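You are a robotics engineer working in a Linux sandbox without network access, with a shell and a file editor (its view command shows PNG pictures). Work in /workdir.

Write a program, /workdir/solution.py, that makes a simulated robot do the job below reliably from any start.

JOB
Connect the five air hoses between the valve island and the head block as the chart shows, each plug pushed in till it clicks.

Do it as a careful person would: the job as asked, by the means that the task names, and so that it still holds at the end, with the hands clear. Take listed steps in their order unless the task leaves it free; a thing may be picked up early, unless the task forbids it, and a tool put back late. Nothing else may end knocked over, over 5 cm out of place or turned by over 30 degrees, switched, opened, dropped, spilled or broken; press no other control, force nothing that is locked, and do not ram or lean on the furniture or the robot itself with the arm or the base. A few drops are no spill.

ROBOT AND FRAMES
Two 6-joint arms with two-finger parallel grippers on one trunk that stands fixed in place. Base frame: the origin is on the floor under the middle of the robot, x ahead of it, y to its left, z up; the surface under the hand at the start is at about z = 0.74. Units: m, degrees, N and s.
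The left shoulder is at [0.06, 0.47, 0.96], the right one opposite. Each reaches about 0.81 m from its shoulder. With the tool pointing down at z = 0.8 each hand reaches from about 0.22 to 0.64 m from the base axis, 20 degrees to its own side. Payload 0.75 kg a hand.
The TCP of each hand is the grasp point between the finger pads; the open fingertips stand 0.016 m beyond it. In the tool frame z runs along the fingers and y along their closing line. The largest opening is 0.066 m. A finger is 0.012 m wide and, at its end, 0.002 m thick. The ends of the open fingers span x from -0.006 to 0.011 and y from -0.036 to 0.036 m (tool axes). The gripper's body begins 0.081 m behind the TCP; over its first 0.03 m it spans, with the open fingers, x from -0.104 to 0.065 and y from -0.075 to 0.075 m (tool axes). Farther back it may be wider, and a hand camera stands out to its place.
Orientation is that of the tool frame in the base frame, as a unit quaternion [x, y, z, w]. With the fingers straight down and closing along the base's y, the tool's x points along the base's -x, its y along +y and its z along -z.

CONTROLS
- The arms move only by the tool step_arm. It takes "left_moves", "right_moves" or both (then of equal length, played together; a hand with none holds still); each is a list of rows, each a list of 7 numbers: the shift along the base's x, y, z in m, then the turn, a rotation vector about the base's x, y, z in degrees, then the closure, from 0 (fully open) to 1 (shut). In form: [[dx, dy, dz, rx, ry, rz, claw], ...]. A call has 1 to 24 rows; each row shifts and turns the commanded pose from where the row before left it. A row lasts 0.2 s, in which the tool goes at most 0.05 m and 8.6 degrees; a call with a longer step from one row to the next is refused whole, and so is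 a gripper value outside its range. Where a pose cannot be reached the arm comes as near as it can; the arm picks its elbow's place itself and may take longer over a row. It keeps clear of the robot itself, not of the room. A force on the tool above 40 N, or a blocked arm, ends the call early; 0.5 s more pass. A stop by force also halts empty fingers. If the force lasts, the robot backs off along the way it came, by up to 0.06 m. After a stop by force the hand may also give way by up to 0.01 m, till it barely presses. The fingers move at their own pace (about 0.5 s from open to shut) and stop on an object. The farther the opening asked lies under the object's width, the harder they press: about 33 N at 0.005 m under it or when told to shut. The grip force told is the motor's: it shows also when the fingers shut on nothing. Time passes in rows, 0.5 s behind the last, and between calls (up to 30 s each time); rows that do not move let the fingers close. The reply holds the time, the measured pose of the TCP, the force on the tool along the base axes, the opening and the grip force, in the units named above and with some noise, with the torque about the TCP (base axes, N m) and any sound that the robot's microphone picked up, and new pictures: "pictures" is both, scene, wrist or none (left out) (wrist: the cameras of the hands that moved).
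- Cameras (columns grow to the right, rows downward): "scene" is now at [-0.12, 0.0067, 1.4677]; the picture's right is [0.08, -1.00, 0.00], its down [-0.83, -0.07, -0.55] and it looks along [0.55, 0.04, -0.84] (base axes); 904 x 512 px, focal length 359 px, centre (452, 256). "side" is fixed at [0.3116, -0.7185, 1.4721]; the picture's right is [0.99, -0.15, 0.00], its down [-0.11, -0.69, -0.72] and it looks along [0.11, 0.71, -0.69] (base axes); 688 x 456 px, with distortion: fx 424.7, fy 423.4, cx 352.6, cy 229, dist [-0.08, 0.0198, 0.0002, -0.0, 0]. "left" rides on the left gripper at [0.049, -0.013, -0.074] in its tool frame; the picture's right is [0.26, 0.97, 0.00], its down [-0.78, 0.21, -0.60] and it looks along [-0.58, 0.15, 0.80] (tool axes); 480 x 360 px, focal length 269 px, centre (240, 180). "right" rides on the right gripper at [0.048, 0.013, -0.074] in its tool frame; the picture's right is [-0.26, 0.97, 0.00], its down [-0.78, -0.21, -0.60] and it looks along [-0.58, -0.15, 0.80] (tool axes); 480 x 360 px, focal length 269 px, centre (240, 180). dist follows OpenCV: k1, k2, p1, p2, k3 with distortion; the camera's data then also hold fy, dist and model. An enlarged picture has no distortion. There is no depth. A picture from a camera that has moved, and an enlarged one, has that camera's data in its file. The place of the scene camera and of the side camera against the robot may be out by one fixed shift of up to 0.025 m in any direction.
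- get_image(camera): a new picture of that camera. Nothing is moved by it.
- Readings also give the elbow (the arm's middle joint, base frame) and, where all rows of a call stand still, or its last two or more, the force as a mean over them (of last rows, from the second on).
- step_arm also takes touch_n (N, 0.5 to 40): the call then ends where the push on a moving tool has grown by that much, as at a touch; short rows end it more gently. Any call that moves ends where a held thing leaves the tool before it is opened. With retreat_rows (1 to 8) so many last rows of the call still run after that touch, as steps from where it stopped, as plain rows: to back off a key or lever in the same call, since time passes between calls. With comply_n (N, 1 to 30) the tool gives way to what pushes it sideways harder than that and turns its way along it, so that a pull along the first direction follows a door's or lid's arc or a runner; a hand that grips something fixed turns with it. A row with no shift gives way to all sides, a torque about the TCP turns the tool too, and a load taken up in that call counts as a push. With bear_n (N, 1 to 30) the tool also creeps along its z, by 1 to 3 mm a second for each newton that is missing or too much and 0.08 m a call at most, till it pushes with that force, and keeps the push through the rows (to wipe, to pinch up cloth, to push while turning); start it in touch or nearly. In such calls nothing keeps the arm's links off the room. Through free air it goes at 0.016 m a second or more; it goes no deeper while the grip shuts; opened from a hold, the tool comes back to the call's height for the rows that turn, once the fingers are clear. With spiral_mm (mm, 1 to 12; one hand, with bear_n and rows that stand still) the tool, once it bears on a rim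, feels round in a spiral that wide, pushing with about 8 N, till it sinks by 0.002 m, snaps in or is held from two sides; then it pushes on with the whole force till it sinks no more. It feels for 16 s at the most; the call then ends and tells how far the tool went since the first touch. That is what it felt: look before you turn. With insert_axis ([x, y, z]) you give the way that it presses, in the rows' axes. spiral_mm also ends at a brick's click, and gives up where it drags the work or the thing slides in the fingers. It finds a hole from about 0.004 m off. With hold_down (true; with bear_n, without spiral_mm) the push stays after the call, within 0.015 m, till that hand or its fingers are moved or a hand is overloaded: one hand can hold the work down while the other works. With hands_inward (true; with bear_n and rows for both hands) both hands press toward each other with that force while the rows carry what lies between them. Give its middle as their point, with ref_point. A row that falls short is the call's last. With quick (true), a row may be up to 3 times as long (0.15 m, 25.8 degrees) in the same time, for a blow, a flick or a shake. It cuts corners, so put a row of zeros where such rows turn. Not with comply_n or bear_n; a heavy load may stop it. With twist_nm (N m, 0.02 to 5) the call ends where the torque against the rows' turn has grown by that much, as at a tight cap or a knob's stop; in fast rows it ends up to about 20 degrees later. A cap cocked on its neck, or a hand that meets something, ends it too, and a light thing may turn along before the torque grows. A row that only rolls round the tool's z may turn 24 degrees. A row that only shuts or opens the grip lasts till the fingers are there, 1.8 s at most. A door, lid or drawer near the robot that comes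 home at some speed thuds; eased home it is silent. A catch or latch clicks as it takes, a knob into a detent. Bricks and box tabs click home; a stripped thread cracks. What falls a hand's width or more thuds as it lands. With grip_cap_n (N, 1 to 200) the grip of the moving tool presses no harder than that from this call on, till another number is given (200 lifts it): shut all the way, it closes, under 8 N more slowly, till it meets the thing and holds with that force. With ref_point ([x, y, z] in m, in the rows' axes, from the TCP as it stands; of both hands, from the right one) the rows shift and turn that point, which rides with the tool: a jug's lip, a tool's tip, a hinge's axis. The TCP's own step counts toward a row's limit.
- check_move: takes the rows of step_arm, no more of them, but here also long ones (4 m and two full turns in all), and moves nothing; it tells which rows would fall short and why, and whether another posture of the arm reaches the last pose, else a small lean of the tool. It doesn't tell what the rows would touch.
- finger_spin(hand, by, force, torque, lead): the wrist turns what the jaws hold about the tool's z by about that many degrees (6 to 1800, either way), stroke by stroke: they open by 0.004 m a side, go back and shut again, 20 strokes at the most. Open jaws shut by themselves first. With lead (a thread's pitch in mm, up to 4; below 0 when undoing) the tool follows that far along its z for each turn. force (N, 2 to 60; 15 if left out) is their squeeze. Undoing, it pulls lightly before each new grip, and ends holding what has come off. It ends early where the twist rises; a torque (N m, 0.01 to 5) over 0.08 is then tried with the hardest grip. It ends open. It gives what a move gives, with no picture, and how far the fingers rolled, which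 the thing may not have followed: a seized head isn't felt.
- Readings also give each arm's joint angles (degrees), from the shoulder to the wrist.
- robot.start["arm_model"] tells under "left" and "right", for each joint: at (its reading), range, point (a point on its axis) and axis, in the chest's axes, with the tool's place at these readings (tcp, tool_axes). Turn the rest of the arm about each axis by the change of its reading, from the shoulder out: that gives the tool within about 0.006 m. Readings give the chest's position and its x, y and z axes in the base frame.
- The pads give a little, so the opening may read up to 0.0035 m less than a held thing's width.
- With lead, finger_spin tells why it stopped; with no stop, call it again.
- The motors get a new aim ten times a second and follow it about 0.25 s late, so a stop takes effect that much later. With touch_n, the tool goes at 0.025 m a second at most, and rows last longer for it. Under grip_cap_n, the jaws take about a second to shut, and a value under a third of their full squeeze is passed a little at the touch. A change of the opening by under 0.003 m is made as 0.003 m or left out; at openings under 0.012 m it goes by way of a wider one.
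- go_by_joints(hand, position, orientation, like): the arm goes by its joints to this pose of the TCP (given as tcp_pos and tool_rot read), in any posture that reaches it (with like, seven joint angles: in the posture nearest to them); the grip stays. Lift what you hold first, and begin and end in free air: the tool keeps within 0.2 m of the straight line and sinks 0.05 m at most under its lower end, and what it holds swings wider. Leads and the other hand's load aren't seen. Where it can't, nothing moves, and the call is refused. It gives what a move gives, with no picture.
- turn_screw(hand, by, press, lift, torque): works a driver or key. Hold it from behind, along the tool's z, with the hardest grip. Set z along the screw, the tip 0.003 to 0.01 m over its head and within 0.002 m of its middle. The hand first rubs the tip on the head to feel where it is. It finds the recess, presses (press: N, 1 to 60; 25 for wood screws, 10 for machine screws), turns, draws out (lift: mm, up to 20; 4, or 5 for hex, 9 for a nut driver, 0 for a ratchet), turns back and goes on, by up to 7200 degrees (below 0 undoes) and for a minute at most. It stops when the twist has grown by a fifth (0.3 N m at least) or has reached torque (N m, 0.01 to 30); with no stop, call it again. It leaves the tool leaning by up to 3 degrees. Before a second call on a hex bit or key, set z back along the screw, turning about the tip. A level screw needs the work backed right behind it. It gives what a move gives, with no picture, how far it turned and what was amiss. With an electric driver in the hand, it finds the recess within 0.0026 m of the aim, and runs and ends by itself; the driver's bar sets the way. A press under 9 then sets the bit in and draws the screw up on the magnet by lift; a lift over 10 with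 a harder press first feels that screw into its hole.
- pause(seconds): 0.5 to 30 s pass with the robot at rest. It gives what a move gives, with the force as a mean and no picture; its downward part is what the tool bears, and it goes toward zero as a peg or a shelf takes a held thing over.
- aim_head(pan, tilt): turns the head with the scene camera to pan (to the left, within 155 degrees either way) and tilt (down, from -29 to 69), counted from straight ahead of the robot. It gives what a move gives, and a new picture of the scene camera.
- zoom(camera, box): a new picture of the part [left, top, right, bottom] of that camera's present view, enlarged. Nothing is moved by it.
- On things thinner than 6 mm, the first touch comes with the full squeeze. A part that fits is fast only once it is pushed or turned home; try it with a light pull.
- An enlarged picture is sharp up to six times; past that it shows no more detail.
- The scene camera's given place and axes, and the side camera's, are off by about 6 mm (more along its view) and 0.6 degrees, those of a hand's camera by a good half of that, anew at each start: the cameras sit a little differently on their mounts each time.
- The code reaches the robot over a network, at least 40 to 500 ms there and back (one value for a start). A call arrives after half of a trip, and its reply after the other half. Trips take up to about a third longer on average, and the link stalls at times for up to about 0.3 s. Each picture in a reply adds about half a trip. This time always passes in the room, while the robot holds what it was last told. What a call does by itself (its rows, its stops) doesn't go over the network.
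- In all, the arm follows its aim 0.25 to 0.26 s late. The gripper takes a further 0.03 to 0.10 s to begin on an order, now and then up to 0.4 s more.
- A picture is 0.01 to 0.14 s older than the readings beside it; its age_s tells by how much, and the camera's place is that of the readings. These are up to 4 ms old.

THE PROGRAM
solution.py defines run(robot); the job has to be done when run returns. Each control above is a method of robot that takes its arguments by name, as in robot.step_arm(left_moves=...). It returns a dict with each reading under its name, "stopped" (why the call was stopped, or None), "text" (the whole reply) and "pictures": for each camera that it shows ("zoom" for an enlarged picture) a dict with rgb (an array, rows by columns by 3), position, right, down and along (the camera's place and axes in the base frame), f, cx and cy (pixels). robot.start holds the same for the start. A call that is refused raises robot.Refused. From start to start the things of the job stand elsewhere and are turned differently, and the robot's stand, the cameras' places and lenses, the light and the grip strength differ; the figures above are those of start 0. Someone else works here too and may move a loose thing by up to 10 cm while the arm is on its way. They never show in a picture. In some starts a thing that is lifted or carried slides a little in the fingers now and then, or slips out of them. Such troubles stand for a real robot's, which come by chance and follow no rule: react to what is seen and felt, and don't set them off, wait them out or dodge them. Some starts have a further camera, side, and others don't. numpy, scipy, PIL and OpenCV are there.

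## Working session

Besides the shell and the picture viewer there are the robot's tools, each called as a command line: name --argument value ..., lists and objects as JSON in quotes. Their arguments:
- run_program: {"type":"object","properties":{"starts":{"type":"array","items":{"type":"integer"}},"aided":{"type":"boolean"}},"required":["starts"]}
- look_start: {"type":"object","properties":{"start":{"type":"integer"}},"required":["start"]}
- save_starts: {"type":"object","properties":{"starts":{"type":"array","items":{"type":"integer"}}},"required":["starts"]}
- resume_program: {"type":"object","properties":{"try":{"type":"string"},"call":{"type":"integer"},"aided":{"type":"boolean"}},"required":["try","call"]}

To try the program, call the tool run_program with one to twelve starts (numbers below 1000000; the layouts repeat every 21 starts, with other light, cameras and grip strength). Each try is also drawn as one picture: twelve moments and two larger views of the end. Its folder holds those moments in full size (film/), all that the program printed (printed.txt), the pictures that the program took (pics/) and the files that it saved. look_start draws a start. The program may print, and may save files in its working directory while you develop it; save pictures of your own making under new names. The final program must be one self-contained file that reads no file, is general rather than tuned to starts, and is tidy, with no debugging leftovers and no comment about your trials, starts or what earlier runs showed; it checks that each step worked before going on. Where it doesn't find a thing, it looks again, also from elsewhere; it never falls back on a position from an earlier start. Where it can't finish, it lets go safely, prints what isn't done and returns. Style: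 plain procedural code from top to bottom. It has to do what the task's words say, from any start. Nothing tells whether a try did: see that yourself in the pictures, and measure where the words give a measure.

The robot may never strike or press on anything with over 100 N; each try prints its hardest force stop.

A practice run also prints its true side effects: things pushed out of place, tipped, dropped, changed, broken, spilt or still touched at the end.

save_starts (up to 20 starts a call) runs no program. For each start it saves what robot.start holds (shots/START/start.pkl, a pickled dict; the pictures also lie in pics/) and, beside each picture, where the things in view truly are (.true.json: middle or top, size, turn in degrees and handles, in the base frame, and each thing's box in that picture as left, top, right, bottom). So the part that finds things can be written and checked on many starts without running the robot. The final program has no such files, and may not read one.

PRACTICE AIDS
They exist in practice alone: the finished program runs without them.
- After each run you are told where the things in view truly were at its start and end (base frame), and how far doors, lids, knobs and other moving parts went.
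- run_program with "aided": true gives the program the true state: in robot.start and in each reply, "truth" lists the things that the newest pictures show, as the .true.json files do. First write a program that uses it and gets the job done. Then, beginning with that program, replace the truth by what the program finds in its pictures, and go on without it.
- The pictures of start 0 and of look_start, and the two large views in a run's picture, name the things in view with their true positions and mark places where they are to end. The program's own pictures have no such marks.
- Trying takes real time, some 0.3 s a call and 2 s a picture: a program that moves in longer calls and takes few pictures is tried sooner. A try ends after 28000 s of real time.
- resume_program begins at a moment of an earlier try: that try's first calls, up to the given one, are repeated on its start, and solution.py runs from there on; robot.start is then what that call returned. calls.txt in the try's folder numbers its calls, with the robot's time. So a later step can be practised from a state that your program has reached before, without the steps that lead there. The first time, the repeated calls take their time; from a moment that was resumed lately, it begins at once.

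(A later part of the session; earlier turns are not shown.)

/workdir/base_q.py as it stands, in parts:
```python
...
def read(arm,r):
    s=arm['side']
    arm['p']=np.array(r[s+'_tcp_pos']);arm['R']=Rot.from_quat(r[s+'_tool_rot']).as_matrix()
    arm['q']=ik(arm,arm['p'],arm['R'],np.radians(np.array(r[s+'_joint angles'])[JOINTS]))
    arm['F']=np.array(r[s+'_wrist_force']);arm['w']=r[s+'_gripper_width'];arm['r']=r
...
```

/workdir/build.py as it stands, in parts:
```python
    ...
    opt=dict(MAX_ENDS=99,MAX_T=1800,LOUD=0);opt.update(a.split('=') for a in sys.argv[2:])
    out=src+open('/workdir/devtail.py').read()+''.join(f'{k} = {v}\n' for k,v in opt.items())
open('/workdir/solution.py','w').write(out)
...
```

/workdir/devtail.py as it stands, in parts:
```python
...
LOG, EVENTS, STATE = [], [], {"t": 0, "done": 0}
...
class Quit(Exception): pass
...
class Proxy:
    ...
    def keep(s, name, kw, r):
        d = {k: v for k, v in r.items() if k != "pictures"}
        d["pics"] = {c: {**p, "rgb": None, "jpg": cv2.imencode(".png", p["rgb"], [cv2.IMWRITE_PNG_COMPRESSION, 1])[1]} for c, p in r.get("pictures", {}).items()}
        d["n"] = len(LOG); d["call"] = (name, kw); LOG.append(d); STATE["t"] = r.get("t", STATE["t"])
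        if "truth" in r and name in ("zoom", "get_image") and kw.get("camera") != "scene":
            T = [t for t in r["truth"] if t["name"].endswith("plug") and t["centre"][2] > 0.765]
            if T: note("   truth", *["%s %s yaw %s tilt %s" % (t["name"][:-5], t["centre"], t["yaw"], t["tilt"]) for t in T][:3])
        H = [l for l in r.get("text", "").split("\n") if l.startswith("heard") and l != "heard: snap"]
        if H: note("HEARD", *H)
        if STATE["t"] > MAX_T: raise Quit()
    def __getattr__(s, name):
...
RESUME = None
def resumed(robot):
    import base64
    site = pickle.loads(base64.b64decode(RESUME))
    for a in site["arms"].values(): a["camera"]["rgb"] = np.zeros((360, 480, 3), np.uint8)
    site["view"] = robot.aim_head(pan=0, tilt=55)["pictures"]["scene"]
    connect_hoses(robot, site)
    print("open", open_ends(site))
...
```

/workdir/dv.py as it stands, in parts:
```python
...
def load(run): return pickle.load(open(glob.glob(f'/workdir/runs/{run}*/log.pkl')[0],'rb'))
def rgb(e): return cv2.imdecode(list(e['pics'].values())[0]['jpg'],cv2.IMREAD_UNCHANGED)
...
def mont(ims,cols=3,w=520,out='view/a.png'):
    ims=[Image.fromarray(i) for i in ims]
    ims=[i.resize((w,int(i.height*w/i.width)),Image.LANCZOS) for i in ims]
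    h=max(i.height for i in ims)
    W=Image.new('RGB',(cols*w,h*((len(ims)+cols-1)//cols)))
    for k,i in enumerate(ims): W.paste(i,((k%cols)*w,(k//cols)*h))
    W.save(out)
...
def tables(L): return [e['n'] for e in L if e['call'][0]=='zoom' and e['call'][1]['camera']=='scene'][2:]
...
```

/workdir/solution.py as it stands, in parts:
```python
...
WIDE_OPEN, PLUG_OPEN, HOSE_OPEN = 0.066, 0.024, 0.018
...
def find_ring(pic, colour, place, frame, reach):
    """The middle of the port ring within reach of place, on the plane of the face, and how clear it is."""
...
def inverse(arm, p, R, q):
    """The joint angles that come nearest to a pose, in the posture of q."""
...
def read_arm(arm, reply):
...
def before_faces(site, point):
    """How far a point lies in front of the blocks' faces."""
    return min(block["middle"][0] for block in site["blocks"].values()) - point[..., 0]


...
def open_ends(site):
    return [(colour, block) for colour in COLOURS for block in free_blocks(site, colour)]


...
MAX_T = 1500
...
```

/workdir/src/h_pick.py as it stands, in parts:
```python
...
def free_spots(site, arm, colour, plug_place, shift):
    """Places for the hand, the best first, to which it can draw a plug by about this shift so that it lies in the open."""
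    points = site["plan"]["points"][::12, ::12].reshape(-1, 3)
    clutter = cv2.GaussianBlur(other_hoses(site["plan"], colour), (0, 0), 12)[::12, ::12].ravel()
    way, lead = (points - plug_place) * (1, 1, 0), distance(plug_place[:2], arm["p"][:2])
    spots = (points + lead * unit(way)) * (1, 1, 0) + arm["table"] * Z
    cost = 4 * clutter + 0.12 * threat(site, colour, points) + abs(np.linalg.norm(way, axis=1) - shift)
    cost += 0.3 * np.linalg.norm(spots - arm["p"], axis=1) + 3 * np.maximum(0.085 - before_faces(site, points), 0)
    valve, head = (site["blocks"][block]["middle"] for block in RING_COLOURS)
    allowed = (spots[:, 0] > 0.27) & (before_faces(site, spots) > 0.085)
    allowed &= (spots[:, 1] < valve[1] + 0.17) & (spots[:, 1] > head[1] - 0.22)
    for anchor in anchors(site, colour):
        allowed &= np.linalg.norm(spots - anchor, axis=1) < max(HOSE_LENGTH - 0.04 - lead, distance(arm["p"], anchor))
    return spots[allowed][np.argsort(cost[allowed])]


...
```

View /workdir/view/a.png

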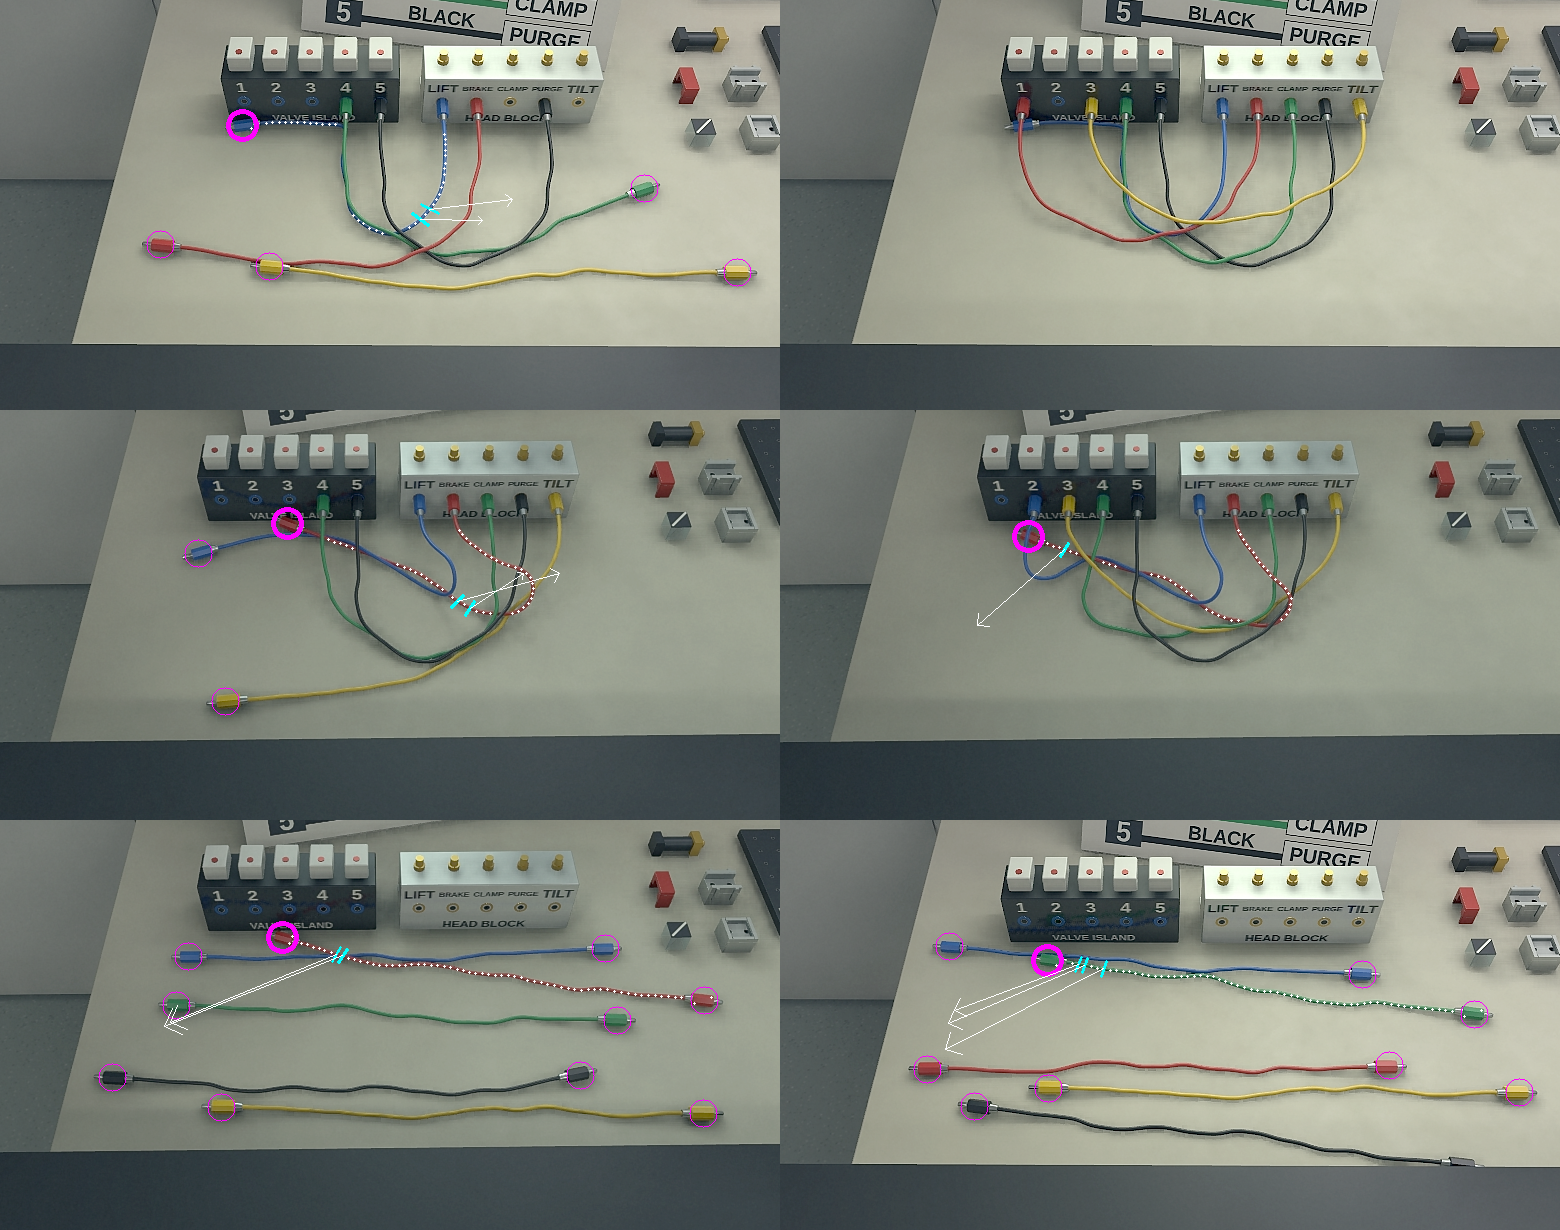

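```bash
cd /workdir; export OMP_NUM_THREADS=1; python3 - <<'E'
def sub(f,a,b):
    s=open(f).read(); assert s.count(a)==1,(f,a,s.count(a)); open(f,'w').write(s.replace(a,b))
sub('src/h_pick.py','''    allowed = (spots[:, 0] > 0.27) & (before_faces(site, spots) > 0.085)
''','''    allowed = (spots[:, 0] > 0.27) & (before_faces(site, spots) > 0.085) & (way @ (arm["p"] - plug_place) >= 0)
''')
sub('devtail.py','''pickle.loads(base64.b64decode(RESUME))''','''pickle.loads(base64.b64decode(RESUME[min(RESUME, key=lambda t: abs(t - robot.start["t"]))]))''')
sub('devtail.py','''        if STATE["t"] > MAX_T: raise Quit()''','''        if STATE["t"] > MAX_T + STATE.setdefault("t0", STATE["t"]): raise Quit()''')
E
cat > resume.py <<'E'
# resume.py run:n ... [MAX_T=..]: dev build that goes on from the rounds that begin at about these calls
from dv import *
import base64,subprocess
R={}
for a in [a for a in sys.argv[1:] if ':' in a]:
    run,n=a.split(':');L,E=load(run);T=tables(L) if 'site' not in [ev['kind'] for ev in E[:1]] else [ev['n'] for ev in E if ev['kind']=='site']
    n=min(T,key=lambda m:abs(m-int(n)))
    S=[ev for ev in E if ev['kind']=='site' and ev['n']<=n];site=S[-1]['site']
    if S[-1]['n']!=n:
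        for l in open(glob.glob(f'runs/{run}*/trace.txt')[0]):
            w=l.split()
            if len(w)>4 and w[2]=='DONE' and int(w[0])<=n: site['hoses'][w[3]][w[4]].update(clicked=True,connected=True)
        for arm in site['arms'].values():
            read_arm(arm,next(x for x in L[n::-1] if arm['side']+'_gripper_width' in x))
            mv=[ev for ev in E if ev['kind']=='move' and ev['side']==arm['side'] and ev['n']<=n][-1]
            arm.update(sag=mv['sag'],slack=np.zeros(6),aim=inverse(arm,mv['p'],mv['R'],arm['at'])+mv['sag'],opening=PLUG_OPEN);arm['camera']['rgb']=None
        m=tables(L)[0];pic={**L[m]['pics']['zoom'],'rgb':rgb(L[m])};pic['position']=pic['position']+site['scene_shift']
        for B in site['blocks'].values(): B['bare_ring']=np.median([find_ring(pic,p['colour'],p['place'],B['frame'],.01)[1] for p in B['ports']])
    site['failures']=[];site['plan']=None
    n=next(x['n'] for x in L[n::-1] if 't' in x);R[L[n]['t']]=base64.b64encode(pickle.dumps(site)).decode()
    print(run,'call',n,'t',L[n]['t'],open_ends(site))
subprocess.run(['python3','build.py','dev']+[a for a in sys.argv[1:] if '=' in a])
open('solution.py','a').write('RESUME = %r\n'%R)
E
python3 resume.py 015_start69:340 015_start69:469 015_start68:315 015_start68:522 MAX_T=500
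```

```text
015_start69 call 339 t 650.0 [('red', 'valve'), ('blue', 'valve'), ('yellow', 'valve')]
015_start69 call 468 t 918.0 [('red', 'valve')]
015_start68 call 314 t 544.0 [('red', 'valve'), ('blue', 'valve'), ('yellow', 'valve'), ('yellow', 'head'), ('green', 'head')]
015_start68 call 521 t 914.6 [('blue', 'valve')]
```

resume_program --try "015_start69" --call 468 --aided true

```text
start 69: the program ran to its end; ended at 1154 s after 123 calls; force stops 1, the hardest at 44 N; side effects: none; picture: runs/016_start69/film.png
truly, at the start (base frame, m): red hose middle [0.453, -0.148, 0.744]; red plug middle [0.512, 0.101, 0.747], turned -25.0 degrees; red plug middle [0.408, -0.401, 0.747], turned -9.0 degrees; blue hose middle [0.484, -0.041, 0.743]; blue plug middle [0.483, 0.216, 0.747], turned -1.0 degrees; blue plug middle [0.489, -0.298, 0.747], turned 1.0 degrees; yellow hose middle [0.264, -0.104, 0.743]; yellow plug middle [0.271, 0.153, 0.747], turned -2.0 degrees; yellow plug middle [0.257, -0.361, 0.747], turned -1.0 degrees; green hose middle [0.395, -0.036, 0.743]; green plug middle [0.408, 0.221, 0.747], turned -3.0 degrees; green plug middle [0.381, -0.293, 0.747], turned -3.0 degrees; black hose middle [0.296, 0.02, 0.743]; black plug middle [0.309, 0.276, 0.747], turned -4.0 degrees; black plug middle [0.307, -0.236, 0.747], turned 12.0 degrees; splitter cube middle [0.505, -0.39, 0.752], turned -90.0 degrees
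truly, at the end (base frame, m): red hose middle [0.417, 0.003, 0.76]; red plug middle [0.52, 0.176, 0.78], turned -89.0 degrees; red plug middle [0.52, -0.11, 0.78], turned 91.0 degrees; blue hose middle [0.421, 0.027, 0.773]; blue plug middle [0.516, 0.134, 0.78], turned -90.0 degrees; blue plug middle [0.52, -0.068, 0.78], turned 89.0 degrees; yellow hose middle [0.412, -0.072, 0.76]; yellow plug middle [0.519, 0.092, 0.78], turned -89.0 degrees; yellow plug middle [0.52, -0.236, 0.78], turned 90.0 degrees; green hose middle [0.403, -0.018, 0.758]; green plug middle [0.52, 0.05, 0.78], turned -89.0 degrees; green plug middle [0.52, -0.152, 0.78], turned 91.0 degrees; black hose middle [0.4, -0.062, 0.763]; black plug middle [0.52, 0.008, 0.78], turned -90.0 degrees; black plug middle [0.52, -0.194, 0.78], turned -91.0 degrees; cube seat middle [0.505, -0.465, 0.753], turned -90.0 degrees
open []
ends 1 t 1153.4 real 618 cpu 55
```

resume_program --try "015_start68" --call 521 --aided true

```text
start 68: the program ran to its end; ended at 1228 s after 175 calls; force stops 0; side effects: none; picture: runs/017_start68/film.png
truly, at the start (base frame, m): red hose middle [0.34, 0.01, 0.743]; red plug middle [0.335, 0.267, 0.747], turned 1.0 degrees; red plug middle [0.34, -0.247, 0.747], turned 1.0 degrees; blue hose middle [0.495, 0.017, 0.743]; blue plug middle [0.516, 0.273, 0.747], turned -5.0 degrees; blue plug middle [0.475, -0.24, 0.747], turned -5.0 degrees; yellow hose middle [0.309, -0.126, 0.743]; yellow plug middle [0.311, 0.131, 0.747], turned 0.0 degrees; yellow plug middle [0.307, -0.383, 0.747], turned 0.0 degrees; green hose middle [0.455, -0.108, 0.743]; green plug middle [0.495, 0.146, 0.747], turned -9.0 degrees; green plug middle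 [0.415, -0.362, 0.747], turned -9.0 degrees; black hose middle [0.255, -0.05, 0.743]; black plug middle [0.287, 0.205, 0.747], turned -8.0 degrees; black plug middle [0.22, -0.304, 0.747], turned -7.0 degrees; splitter cube middle [0.505, -0.39, 0.752], turned -90.0 degrees
truly, at the end (base frame, m): red hose middle [0.404, 0.032, 0.762]; red plug middle [0.52, 0.176, 0.78], turned -90.0 degrees; red plug middle [0.52, -0.11, 0.78], turned 91.0 degrees; blue hose middle [0.419, 0.005, 0.763]; blue plug middle [0.52, 0.134, 0.78], turned 90.0 degrees; blue plug middle [0.519, -0.068, 0.78], turned 92.0 degrees; yellow hose middle [0.419, -0.058, 0.773]; yellow plug middle [0.52, 0.092, 0.78], turned -93.0 degrees; yellow plug middle [0.52, -0.235, 0.78], turned 89.0 degrees; green hose middle [0.394, -0.05, 0.76]; green plug middle [0.52, 0.05, 0.78], turned -90.0 degrees; green plug middle [0.52, -0.152, 0.78], turned 91.0 degrees; black hose middle [0.394, -0.096, 0.759]; black plug middle [0.52, 0.008, 0.78], turned -90.0 degrees; black plug middle [0.52, -0.194, 0.78], turned 91.0 degrees; cube seat middle [0.505, -0.465, 0.753], turned -90.0 degrees
open []
ends 1 t 1227.7 real 629 cpu 72
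```

```bash
cd /workdir; export OMP_NUM_THREADS=1; ALL=1 python3 tr.py 016_start69 017_start68; grep -h "HEARD\|pulled" runs/01[567]*/trace.txt | cut -c1-120; cat > t21.py <<'E'
from dv import *
# history of the seated plugs that ever read short
for run in sys.argv[1:]:
    L,E=load(run);H={}
    for e in L:
        if e['call'][1].get('camera')=='scene' and 'truth' in e:
            for t in e['truth']:
                c=t['centre']
                if t['name'].endswith('plug') and c[2]>.77 and c[0]>.5: H.setdefault((t['name'][:3],round(c[1],2)),[]).append((e['n'],round(c[0]*1000)))
    for k,v in H.items():
        if min(x for _,x in v)<520: print(run,k,[b for a,b in zip([(0,0)]+v,v) if a[1]!=b[1]])
E
python3 t21.py 015_start6{0,1,3,4,5,6,7,8,9} 015_start7{0,1,2} 016_start69 017_start68
```

```text
== 016_start69
2 t919 e1 g(redL 0.49,0.15 y66 0/22/-12).. g(redL 0.50,0.14 y58 20/10/-24). l1.09 C0.09 <STOP stopped in row 4 (left hand):> l.83
19 t958 e1 DRAG(red 0.495 0.145 0.747 'left',   0.472, 0.098, 0.747 ) w2.5 LAY
46 t1006 e1 g(redL 0.44,0.20 y60 0/22/0).
55 t1028 e1 DRAG(red 0.444 0.197 0.747 'left',   0.407, 0.1 , 0.747 ) w2.7 LAY
83 t1078 e1 g(redL 0.45,0.14 y54 0/22/0)... w12.6 h(2,11 t21) lined snap16 DONE
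== 017_start68
14 t943 e1 g(bluL 0.53,0.17 y96 )
28 t973 e1 DRAG(blue 0.527 0.165 0.746 'right',   0.396, -0.055, 0.747 ) w1.8 LAY
64 t1035 e0 DRAG(blue 0.515 0.123 0.747 'left',   0.441, 0.034, 0.747 ) w3.5 LAY
98 t1087 e1 g(bluL 0.47,0.11 y54 -10/22/-12)... w0.0
113 t1116 e1 g(bluL 0.51,0.15 y78 0/10/-24)... w13.6 LAY
134 t1156 e1 g(bluL 0.43,0.14 y114 -10/22/-12)... w13.6 h(3,12 t21) h(2,12 t22) h(2,12 t20) h(3,12 t22) lined snap19 DONE
  41  998.3  pulled [0.423 0.151 0.805] 0.0025
  78 1068.8  pulled [0.427 0.019 0.792] 0.0027
  47 1000.4  pulled [ 0.399 -0.1    0.798] 0.0018
  92 1076.1  pulled [0.298 0.076 0.8  ] 0.0035
015_start60 ('yel', -0.24) [(108, 519), (175, 518)]
015_start63 ('gre', -0.15) [(202, 519)]
015_start64 ('bla', -0.09) [(193, 519)]
015_start66 ('yel', -0.24) [(472, 519)]
015_start67 ('bla', 0.01) [(273, 519)]
015_start69 ('blu', 0.13) [(469, 520), (486, 518)]
015_start70 ('gre', 0.05) [(451, 519)]
015_start72 ('bla', 0.01) [(348, 519)]
015_start72 ('yel', -0.24) [(530, 519)]
016_start69 ('blu', 0.13) [(2, 520), (19, 518), (123, 516)]
016_start69 ('yel', 0.09) [(2, 520), (46, 519)]
016_start69 ('blu', 0.14) [(46, 517)]
017_start68 ('blu', -0.07) [(2, 520), (52, 519)]
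```

```bash
cd /workdir; grep -h -B6 -A2 "press.*snap" runs/015_start63/trace.txt | cut -c1-110 | head -42; grep -l "pop" runs/*/trace.txt runs/*/printed.txt | head; grep -h "pop" runs/*/trace.txt | head -8 | cut -c1-200; sed -n '/^  *[0-9]* /p' runs/016_start69/trace.txt | grep -n "truth\|STOP" | cut -c1-200 | head -12
```

```text
  68  118.3   press 2 [ 2.952  0.254 -0.113] [-8.5, 4.5, 1.9] 
  69  119.6   press 4 [ 4.426  0.277 -0.057] [-12.3, 7.9, 1.1] 
  70  121.0   press 7 [ 6.578  0.168 -0.069] [-10.9, 2.2, 1.5] 
  71  122.3   press 10 [ 7.728  0.36  -0.157] [-13.2, 0.0, 1.6] 
  72  123.7   press 13 [8.353 0.397 0.086] [-20.3, 3.2, 0.2] 
  73  125.0   press 16 [8.628 0.354 0.043] [-22.7, 3.8, 0.1] 
  74  126.4   press 19 [12.61   0.376 -0.116] [-20.9, 4.2, -3.2] ['heard: snap']
  75  127.8   press 0 [12.71   0.4   -0.216] [-6.8, 6.5, -1.1] 
  77  130.7 DONE yellow valve 1
--
 108  197.2  step [ 1.619 -0.39  -1.787]
 109  198.5   press 2 [ 1.821 -0.307 -1.687] [-5.3, -1.6, 1.3] 
 110  199.9   press 4 [ 3.578 -0.201 -0.783] [-4.4, 0.2, 0.2] 
 111  201.2   press 7 [ 3.949 -0.169 -0.939] [-12.4, -5.9, -0.2] 
 112  202.6   press 10 [ 6.578 -0.392 -0.782] [-15.8, -3.6, -1.8] 
 113  203.9   press 13 [ 7.848 -0.184 -0.839] [-18.4, -3.4, -2.5] 
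 114  205.3   press 16 [13.155 -0.208 -0.741] [-11.4, 5.1, -2.2] ['heard: snap']
 115  206.7   press 0 [12.906  0.004 -0.535] [-0.6, -2.8, -4.7] 
 117  210.2 DONE blue head 1
--
 149  277.4   press 2 [ 3.033 -0.412 -0.352] [-8.8, -2.6, 1.8] 
 150  278.8   press 4 [ 3.687 -0.678 -0.148] [-8.2, -1.8, 1.5] 
 151  280.1   press 7 [ 4.388 -0.594 -0.148] [-11.6, -2.0, 1.0] 
 152  281.4   press 10 [ 6.448 -0.746 -0.134] [-10.9, 0.9, -1.1] 
 153  282.8   press 13 [ 8.058 -0.926 -0.4  ] [-19.5, -2.9, 1.6] 
 154  284.2   press 16 [ 9.157 -1.045 -0.401] [-20.2, 0.0, -0.1] 
 155  285.5   press 19 [13.045 -1.168 -0.234] [-24.3, -0.6, -1.5] ['heard: snap']
 156  286.9   press 0 [12.947 -0.768 -0.234] [-0.3, 0.3, 1.4] 
 158  290.0 DONE yellow head 1
--
 190  352.4   press 2 [ 2.75  -0.875 -0.47 ] [-6.8, -4.1, 1.3] 
 191  353.8   press 4 [ 3.878 -1.013 -0.321] [-9.2, -4.0, 1.3] 
 192  355.1   press 7 [ 6.35  -0.892 -0.298] [-10.4, -2.2, -0.5] 
 193  356.5   press 10 [ 7.602 -1.03  -0.58 ] [-16.5, -3.1, -0.1] 
 194  357.9   press 13 [ 8.448 -1.171 -0.47 ] [-19.2, -1.6, 0.5] 
 195  359.2   press 16 [ 8.871 -1.283 -0.63 ] [-20.7, -2.3, 0.4] 
 196  360.6   press 19 [13.022 -1.412 -0.84 ] [-19.6, 3.2, 0.2] ['heard: snap']
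 197  361.9   press 0 [12.677 -1.041 -0.522] [-2.6, -3.6, -3.3] 
 199  365.2 DONE green head 1
--
 229  427.4  step [ 1.261  0.036 -0.685]
 230  429.0  step [ 2.037  0.009 -0.125]
3:   6  931.8    truth red [0.52, -0.11, 0.78] yaw 90.0 tilt 90 blue [0.52, 0.134, 0.78] yaw -87.0 tilt 89 blue [0.52, -0.068, 0.78] yaw 88.0 tilt 89
6:   8  935.7    truth red [0.52, -0.11, 0.78] yaw 90.0 tilt 90 blue [0.52, 0.134, 0.78] yaw -94.0 tilt 91 blue [0.52, -0.068, 0.78] yaw 88.0 tilt 89
10:  12  944.1    truth red [0.52, -0.11, 0.78] yaw 90.0 tilt 90 blue [0.52, 0.134, 0.78] yaw -94.0 tilt 91 blue [0.52, -0.068, 0.78] yaw 88.0 tilt 89
13:  14  948.2    truth red [0.52, -0.11, 0.78] yaw 90.0 tilt 90 blue [0.519, 0.134, 0.778] yaw -105.0 tilt 97 blue [0.52, -0.068, 0.78] yaw 88.0 tilt 89
16:  15  951.6 STOP stopped in row 4 (left hand): the force on the tool passed its limit at 44 N (the readings are from after the stop); the commanded pose is now the mea [0.481 0.134 0.788]
17:  16  951.6    truth red [0.52, -0.11, 0.78] yaw 90.0 tilt 90 blue [0.518, 0.133, 0.776] yaw -106.0 tilt 103 blue [0.52, -0.068, 0.78] yaw 88.0 tilt 89
22:  23  970.1    truth red [0.52, -0.11, 0.78] yaw 90.0 tilt 90 blue [0.518, 0.134, 0.779] yaw -94.0 tilt 92 blue [0.52, -0.068, 0.78] yaw 88.0 tilt 89
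28:  50 1018.5    truth red [0.52, -0.11, 0.78] yaw 90.0 tilt 90 blue [0.517, 0.135, 0.781] yaw -90.0 tilt 88 blue [0.52, -0.068, 0.78] yaw 88.0 tilt 89
31:  52 1022.5    truth red [0.52, -0.11, 0.78] yaw 90.0 tilt 90 blue [0.517, 0.135, 0.781] yaw -90.0 tilt 88 blue [0.52, -0.068, 0.78] yaw 88.0 tilt 89
35:  59 1039.6    truth red [0.52, -0.11, 0.78] yaw 90.0 tilt 90 blue [0.517, 0.135, 0.781] yaw -90.0 tilt 88 blue [0.52, -0.068, 0.78] yaw 88.0 tilt 89
41:  87 1089.8    truth red [0.52, -0.11, 0.78] yaw 90.0 tilt 90 blue [0.517, 0.135, 0.781] yaw -90.0 tilt 89 blue [0.52, -0.068, 0.78] yaw 89.0 tilt 89
44:  89 1093.8    truth red [0.52, -0.11, 0.78] yaw 90.0 tilt 90 blue [0.517, 0.135, 0.781] yaw -90.0 tilt 89 blue [0.52, -0.068, 0.78] yaw 89.0 tilt 89
```

```bash
cd /workdir; export OMP_NUM_THREADS=1; python3 - <<'E'
from dv import *
L,E=load('016_start69');T=[e['n'] for e in L if e['call'][1].get('camera')=='scene']
ims=[]
for n in (T[0],T[1],T[2],T[-1]):
    im=(255*(rgb(L[n])/255.)**.7).astype('uint8');ims.append(np.ascontiguousarray(im[50:330,230:680]))
mont(ims,2,780)
for e in L:
    for t in e.get('truth',[]):
        if t['name']=='blue plug' and t['centre'][1]>0: print(e['n'],e['call'][0],t['centre'],t['yaw'],t['tilt'],end=' | ')
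E
```

```text
0 start [0.52, 0.134, 0.78] -87.0 89 | 1 aim_head [0.52, 0.134, 0.78] -87.0 89 | 2 zoom [0.52, 0.134, 0.78] -87.0 89 | 3 step_arm [0.52, 0.134, 0.78] -87.0 89 | 4 step_arm [0.52, 0.134, 0.78] -87.0 89 | 5 step_arm [0.52, 0.134, 0.78] -87.0 89 | 6 get_image [0.52, 0.134, 0.78] -87.0 89 | 7 step_arm [0.52, 0.134, 0.78] -94.0 91 | 8 get_image [0.52, 0.134, 0.78] -94.0 91 | 9 step_arm [0.52, 0.134, 0.78] -94.0 91 | 10 step_arm [0.52, 0.134, 0.78] -94.0 91 | 11 step_arm [0.52, 0.134, 0.78] -94.0 91 | 12 get_image [0.52, 0.134, 0.78] -94.0 91 | 13 step_arm [0.519, 0.134, 0.778] -104.0 97 | 14 get_image [0.519, 0.134, 0.778] -105.0 97 | 15 step_arm [0.518, 0.133, 0.776] -108.0 104 | 16 zoom [0.518, 0.133, 0.776] -106.0 103 | 17 step_arm [0.518, 0.134, 0.779] -94.0 92 | 18 step_arm [0.518, 0.134, 0.779] -94.0 92 | 19 zoom [0.518, 0.134, 0.779] -94.0 92 | 20 step_arm [0.518, 0.134, 0.779] -94.0 92 | 21 step_arm [0.518, 0.134, 0.779] -94.0 92 | 22 step_arm [0.518, 0.134, 0.779] -94.0 92 | 23 get_image [0.518, 0.134, 0.779] -94.0 92 | 24 step_arm [0.518, 0.134, 0.779] -94.0 92 | 25 step_arm [0.518, 0.134, 0.779] -94.0 92 | 26 step_arm [0.518, 0.134, 0.779] -94.0 92 | 27 step_arm [0.518, 0.134, 0.779] -94.0 92 | 28 step_arm [0.518, 0.134, 0.779] -94.0 92 | 29 step_arm [0.518, 0.134, 0.779] -94.0 92 | 30 step_arm [0.518, 0.134, 0.779] -94.0 92 | 31 step_arm [0.518, 0.134, 0.779] -93.0 92 | 32 step_arm [0.518, 0.134, 0.779] -93.0 92 | 33 step_arm [0.518, 0.134, 0.779] -93.0 92 | 34 step_arm [0.518, 0.134, 0.78] -92.0 91 | 35 step_arm [0.518, 0.135, 0.78] -91.0 90 | 36 step_arm [0.518, 0.135, 0.78] -91.0 89 | 37 step_arm [0.518, 0.135, 0.78] -91.0 89 | 38 step_arm [0.518, 0.135, 0.78] -91.0 89 | 39 step_arm [0.518, 0.136, 0.781] -89.0 87 | 40 step_arm [0.518, 0.136, 0.781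] -89.0 86 | 41 step_arm [0.517, 0.137, 0.781] -91.0 86 | 42 step_arm [0.517, 0.135, 0.78] -93.0 89 | 43 step_arm [0.517, 0.136, 0.78] -98.0 91 | 44 step_arm [0.517, 0.135, 0.781] -90.0 88 | 45 step_arm [0.517, 0.135, 0.781] -90.0 88 | 46 zoom [0.517, 0.135, 0.781] -90.0 88 | 47 step_arm [0.517, 0.135, 0.781] -90.0 88 | 48 step_arm [0.517, 0.135, 0.781] -90.0 88 | 49 step_arm [0.517, 0.135, 0.781] -90.0 88 | 50 get_image [0.517, 0.135, 0.781] -90.0 88 | 51 step_arm [0.517, 0.135, 0.781] -90.0 88 | 52 get_image [0.517, 0.135, 0.781] -90.0 88 | 53 step_arm [0.517, 0.135, 0.781] -90.0 88 | 54 step_arm [0.517, 0.135, 0.781] -90.0 88 | 55 zoom [0.517, 0.135, 0.781] -90.0 88 | 56 step_arm [0.517, 0.135, 0.781] -90.0 88 | 57 step_arm [0.517, 0.135, 0.781] -90.0 88 | 58 step_arm [0.517, 0.135, 0.781] -90.0 88 | 59 get_image [0.517, 0.135, 0.781] -90.0 88 | 60 step_arm [0.517, 0.135, 0.781] -90.0 88 | 61 step_arm [0.517, 0.135, 0.781] -90.0 88 | 62 step_arm [0.517, 0.135, 0.781] -90.0 88 | 63 step_arm [0.517, 0.135, 0.781] -90.0 88 | 64 step_arm [0.517, 0.135, 0.781] -90.0 88 | 65 step_arm [0.517, 0.135, 0.781] -90.0 88 | 66 step_arm [0.517, 0.135, 0.781] -90.0 88 | 67 step_arm [0.517, 0.135, 0.781] -90.0 88 | 68 step_arm [0.517, 0.135, 0.781] -90.0 88 | 69 step_arm [0.517, 0.135, 0.781] -90.0 88 | 70 step_arm [0.517, 0.135, 0.781] -90.0 88 | 71 step_arm [0.517, 0.135, 0.781] -90.0 88 | 72 step_arm [0.517, 0.135, 0.781] -90.0 88 | 73 step_arm [0.517, 0.135, 0.781] -90.0 89 | 74 step_arm [0.517, 0.135, 0.781] -90.0 89 | 75 step_arm [0.517, 0.135, 0.781] -90.0 89 | 76 step_arm [0.517, 0.135, 0.781] -90.0 89 | 77 step_arm [0.517, 0.135, 0.781] -90.0 89 | 78 step_arm [0.517, 0.135, 0.781] -90.0 89 | 79 step_arm [0.517, 0.135, 0.781] -90.0 89 | 80 step_arm [0.517, 0.135, 0.781] -90.0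 89 | 81 step_arm [0.517, 0.135, 0.781] -90.0 89 | 82 step_arm [0.517, 0.135, 0.781] -90.0 89 | 83 zoom [0.517, 0.135, 0.781] -90.0 89 | 84 step_arm [0.517, 0.135, 0.781] -90.0 89 | 85 step_arm [0.517, 0.135, 0.781] -90.0 89 | 86 step_arm [0.517, 0.135, 0.781] -90.0 89 | 87 get_image [0.517, 0.135, 0.781] -90.0 89 | 88 step_arm [0.517, 0.135, 0.781] -90.0 89 | 89 get_image [0.517, 0.135, 0.781] -90.0 89 | 90 step_arm [0.517, 0.135, 0.78] -90.0 89 | 91 zoom [0.517, 0.135, 0.78] -90.0 89 | 92 step_arm [0.517, 0.135, 0.78] -90.0 89 | 93 step_arm [0.517, 0.135, 0.78] -90.0 89 | 94 step_arm [0.517, 0.135, 0.78] -90.0 89 | 95 step_arm [0.517, 0.135, 0.781] -88.0 88 | 96 zoom [0.517, 0.135, 0.781] -88.0 88 | 97 step_arm [0.517, 0.135, 0.781] -86.0 87 | 98 step_arm [0.516, 0.134, 0.78] -89.0 89 | 99 step_arm [0.516, 0.134, 0.78] -89.0 89 | 100 step_arm [0.516, 0.134, 0.78] -89.0 89 | 101 zoom [0.516, 0.134, 0.78] -89.0 89 | 102 step_arm [0.516, 0.134, 0.78] -89.0 89 | 103 zoom [0.516, 0.134, 0.78] -89.0 89 | 104 step_arm [0.516, 0.134, 0.78] -89.0 89 | 105 zoom [0.516, 0.134, 0.78] -89.0 89 | 106 step_arm [0.516, 0.134, 0.78] -89.0 89 | 107 step_arm [0.516, 0.134, 0.78] -90.0 89 | 108 step_arm [0.516, 0.134, 0.78] -90.0 89 | 109 step_arm [0.516, 0.134, 0.78] -90.0 89 | 110 step_arm [0.516, 0.134, 0.78] -90.0 89 | 111 step_arm [0.516, 0.134, 0.78] -90.0 89 | 112 step_arm [0.516, 0.134, 0.78] -90.0 89 | 113 step_arm [0.516, 0.134, 0.78] -90.0 89 | 114 step_arm [0.516, 0.134, 0.78] -90.0 89 | 115 step_arm [0.516, 0.134, 0.78] -90.0 89 | 116 step_arm [0.516, 0.134, 0.78] -90.0 89 | 117 step_arm [0.516, 0.134, 0.78] -90.0 89 | 118 step_arm [0.516, 0.134, 0.78] -90.0 89 | 119 step_arm [0.516, 0.134, 0.78] -90.0 89 | 120 step_arm [0.516, 0.134, 0.78] -90.0 89 | 121 step_arm [0.516, 0.134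, 0.78] -90.0 89 | 122 step_arm [0.516, 0.134, 0.78] -90.0 89 | 123 zoom [0.516, 0.134, 0.78] -90.0 89 | 
```

View /workdir/view/a.png

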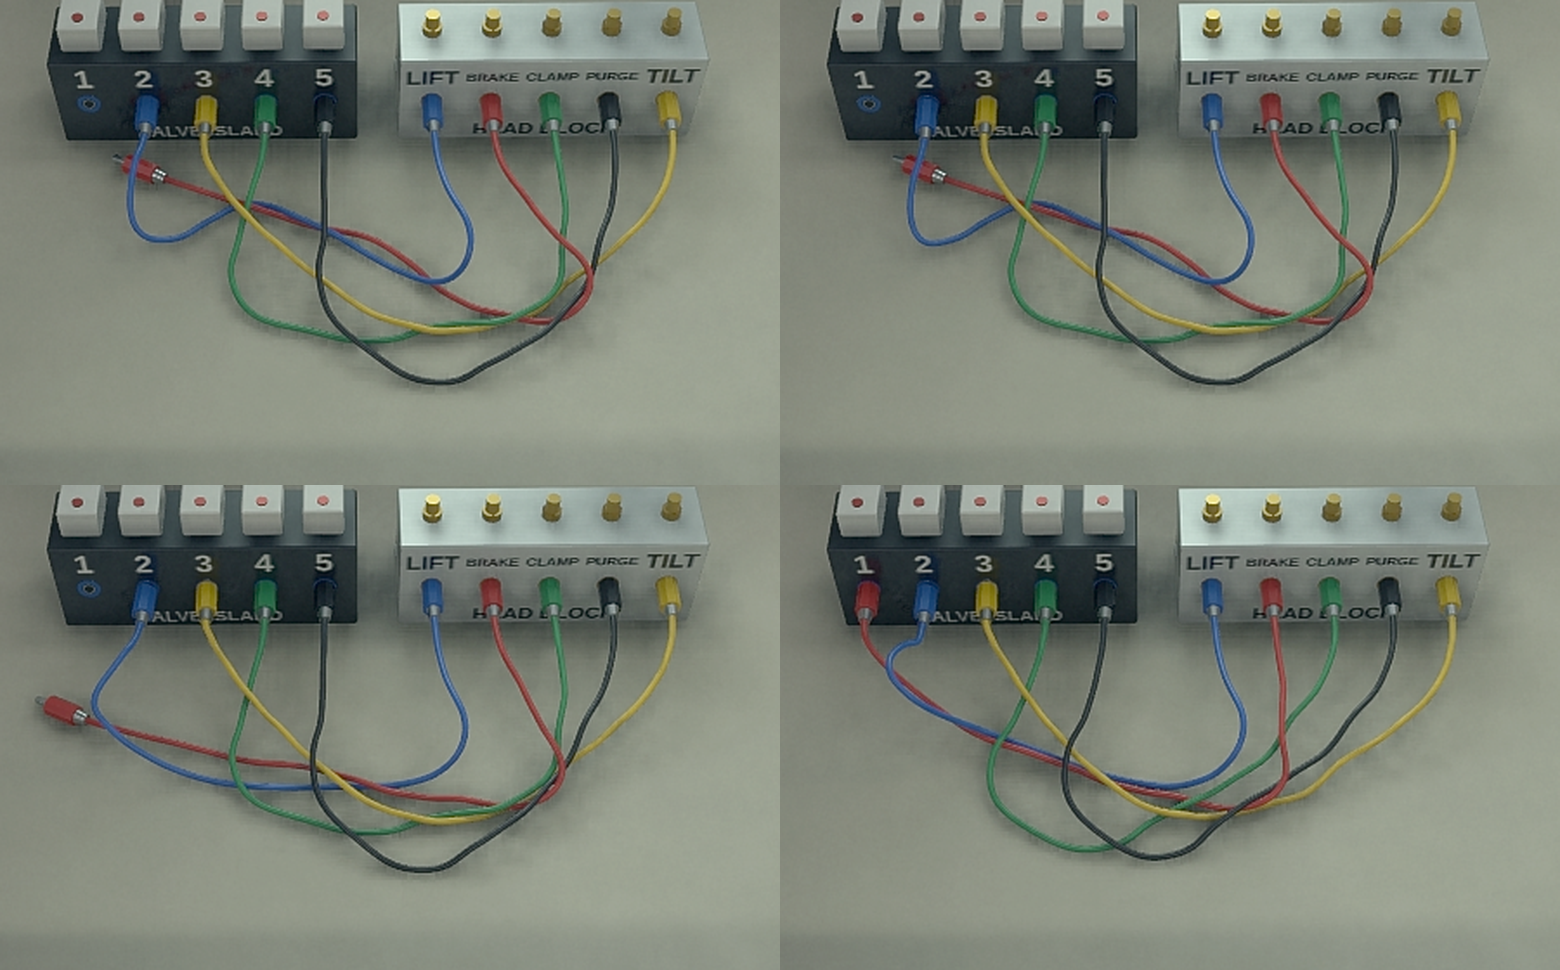

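```bash
cd /workdir; ls; wc -l src/*; cat build.py
```

```text
a4.py
an1.py
an2.pkl
an2.py
an3.py
base_exp.py
base_q.py
build.py
dev.py
devtail.py
dv.py
exp.py
exph.py
hm.py
kin.py
lg.py
mkset.py
mont.py
pics
resume.py
runs
sc.py
set13.pkl
set14.pkl
shots
solution.py
src
src_012
src_013b
src_014b
src_015
start0
t1.py
t10.pkl
t10.py
t11.py
t12.py
t13.py
t14.py
t15.py
t16.pkl
t16.py
t17.pkl
t17.py
t18.py
t19.pkl
t19.py
t2.py
t20.py
t21.py
t3.py
t4.py
t5.py
t6.py
t7.pkl
t7.py
t8.py
t9.py
tools_truth.py
tr.py
v1.py
view
vis0.py
   68 src/a_head.py
   74 src/b_geom.py
  176 src/c_scene.py
   71 src/d_chart.py
  150 src/e_fit.py
  182 src/f_arm.py
  237 src/g_site.py
  260 src/h_pick.py
   93 src/i_insert.py
  117 src/j_run.py
 1428 total
import sys,glob,re
src=''.join(open(f).read() for f in sorted(glob.glob('/workdir/src/*.py')))
if sys.argv[1]=='final':
    out=''.join(l for l in src.splitlines(True) if not l.strip().startswith('DEBUG('))
else:
    opt=dict(MAX_ENDS=99,MAX_T=1800,LOUD=0);opt.update(a.split('=') for a in sys.argv[2:])
    out=src+open('/workdir/devtail.py').read()+''.join(f'{k} = {v}\n' for k,v in opt.items())
open('/workdir/solution.py','w').write(out)
compile(out,'solution.py','exec')
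```

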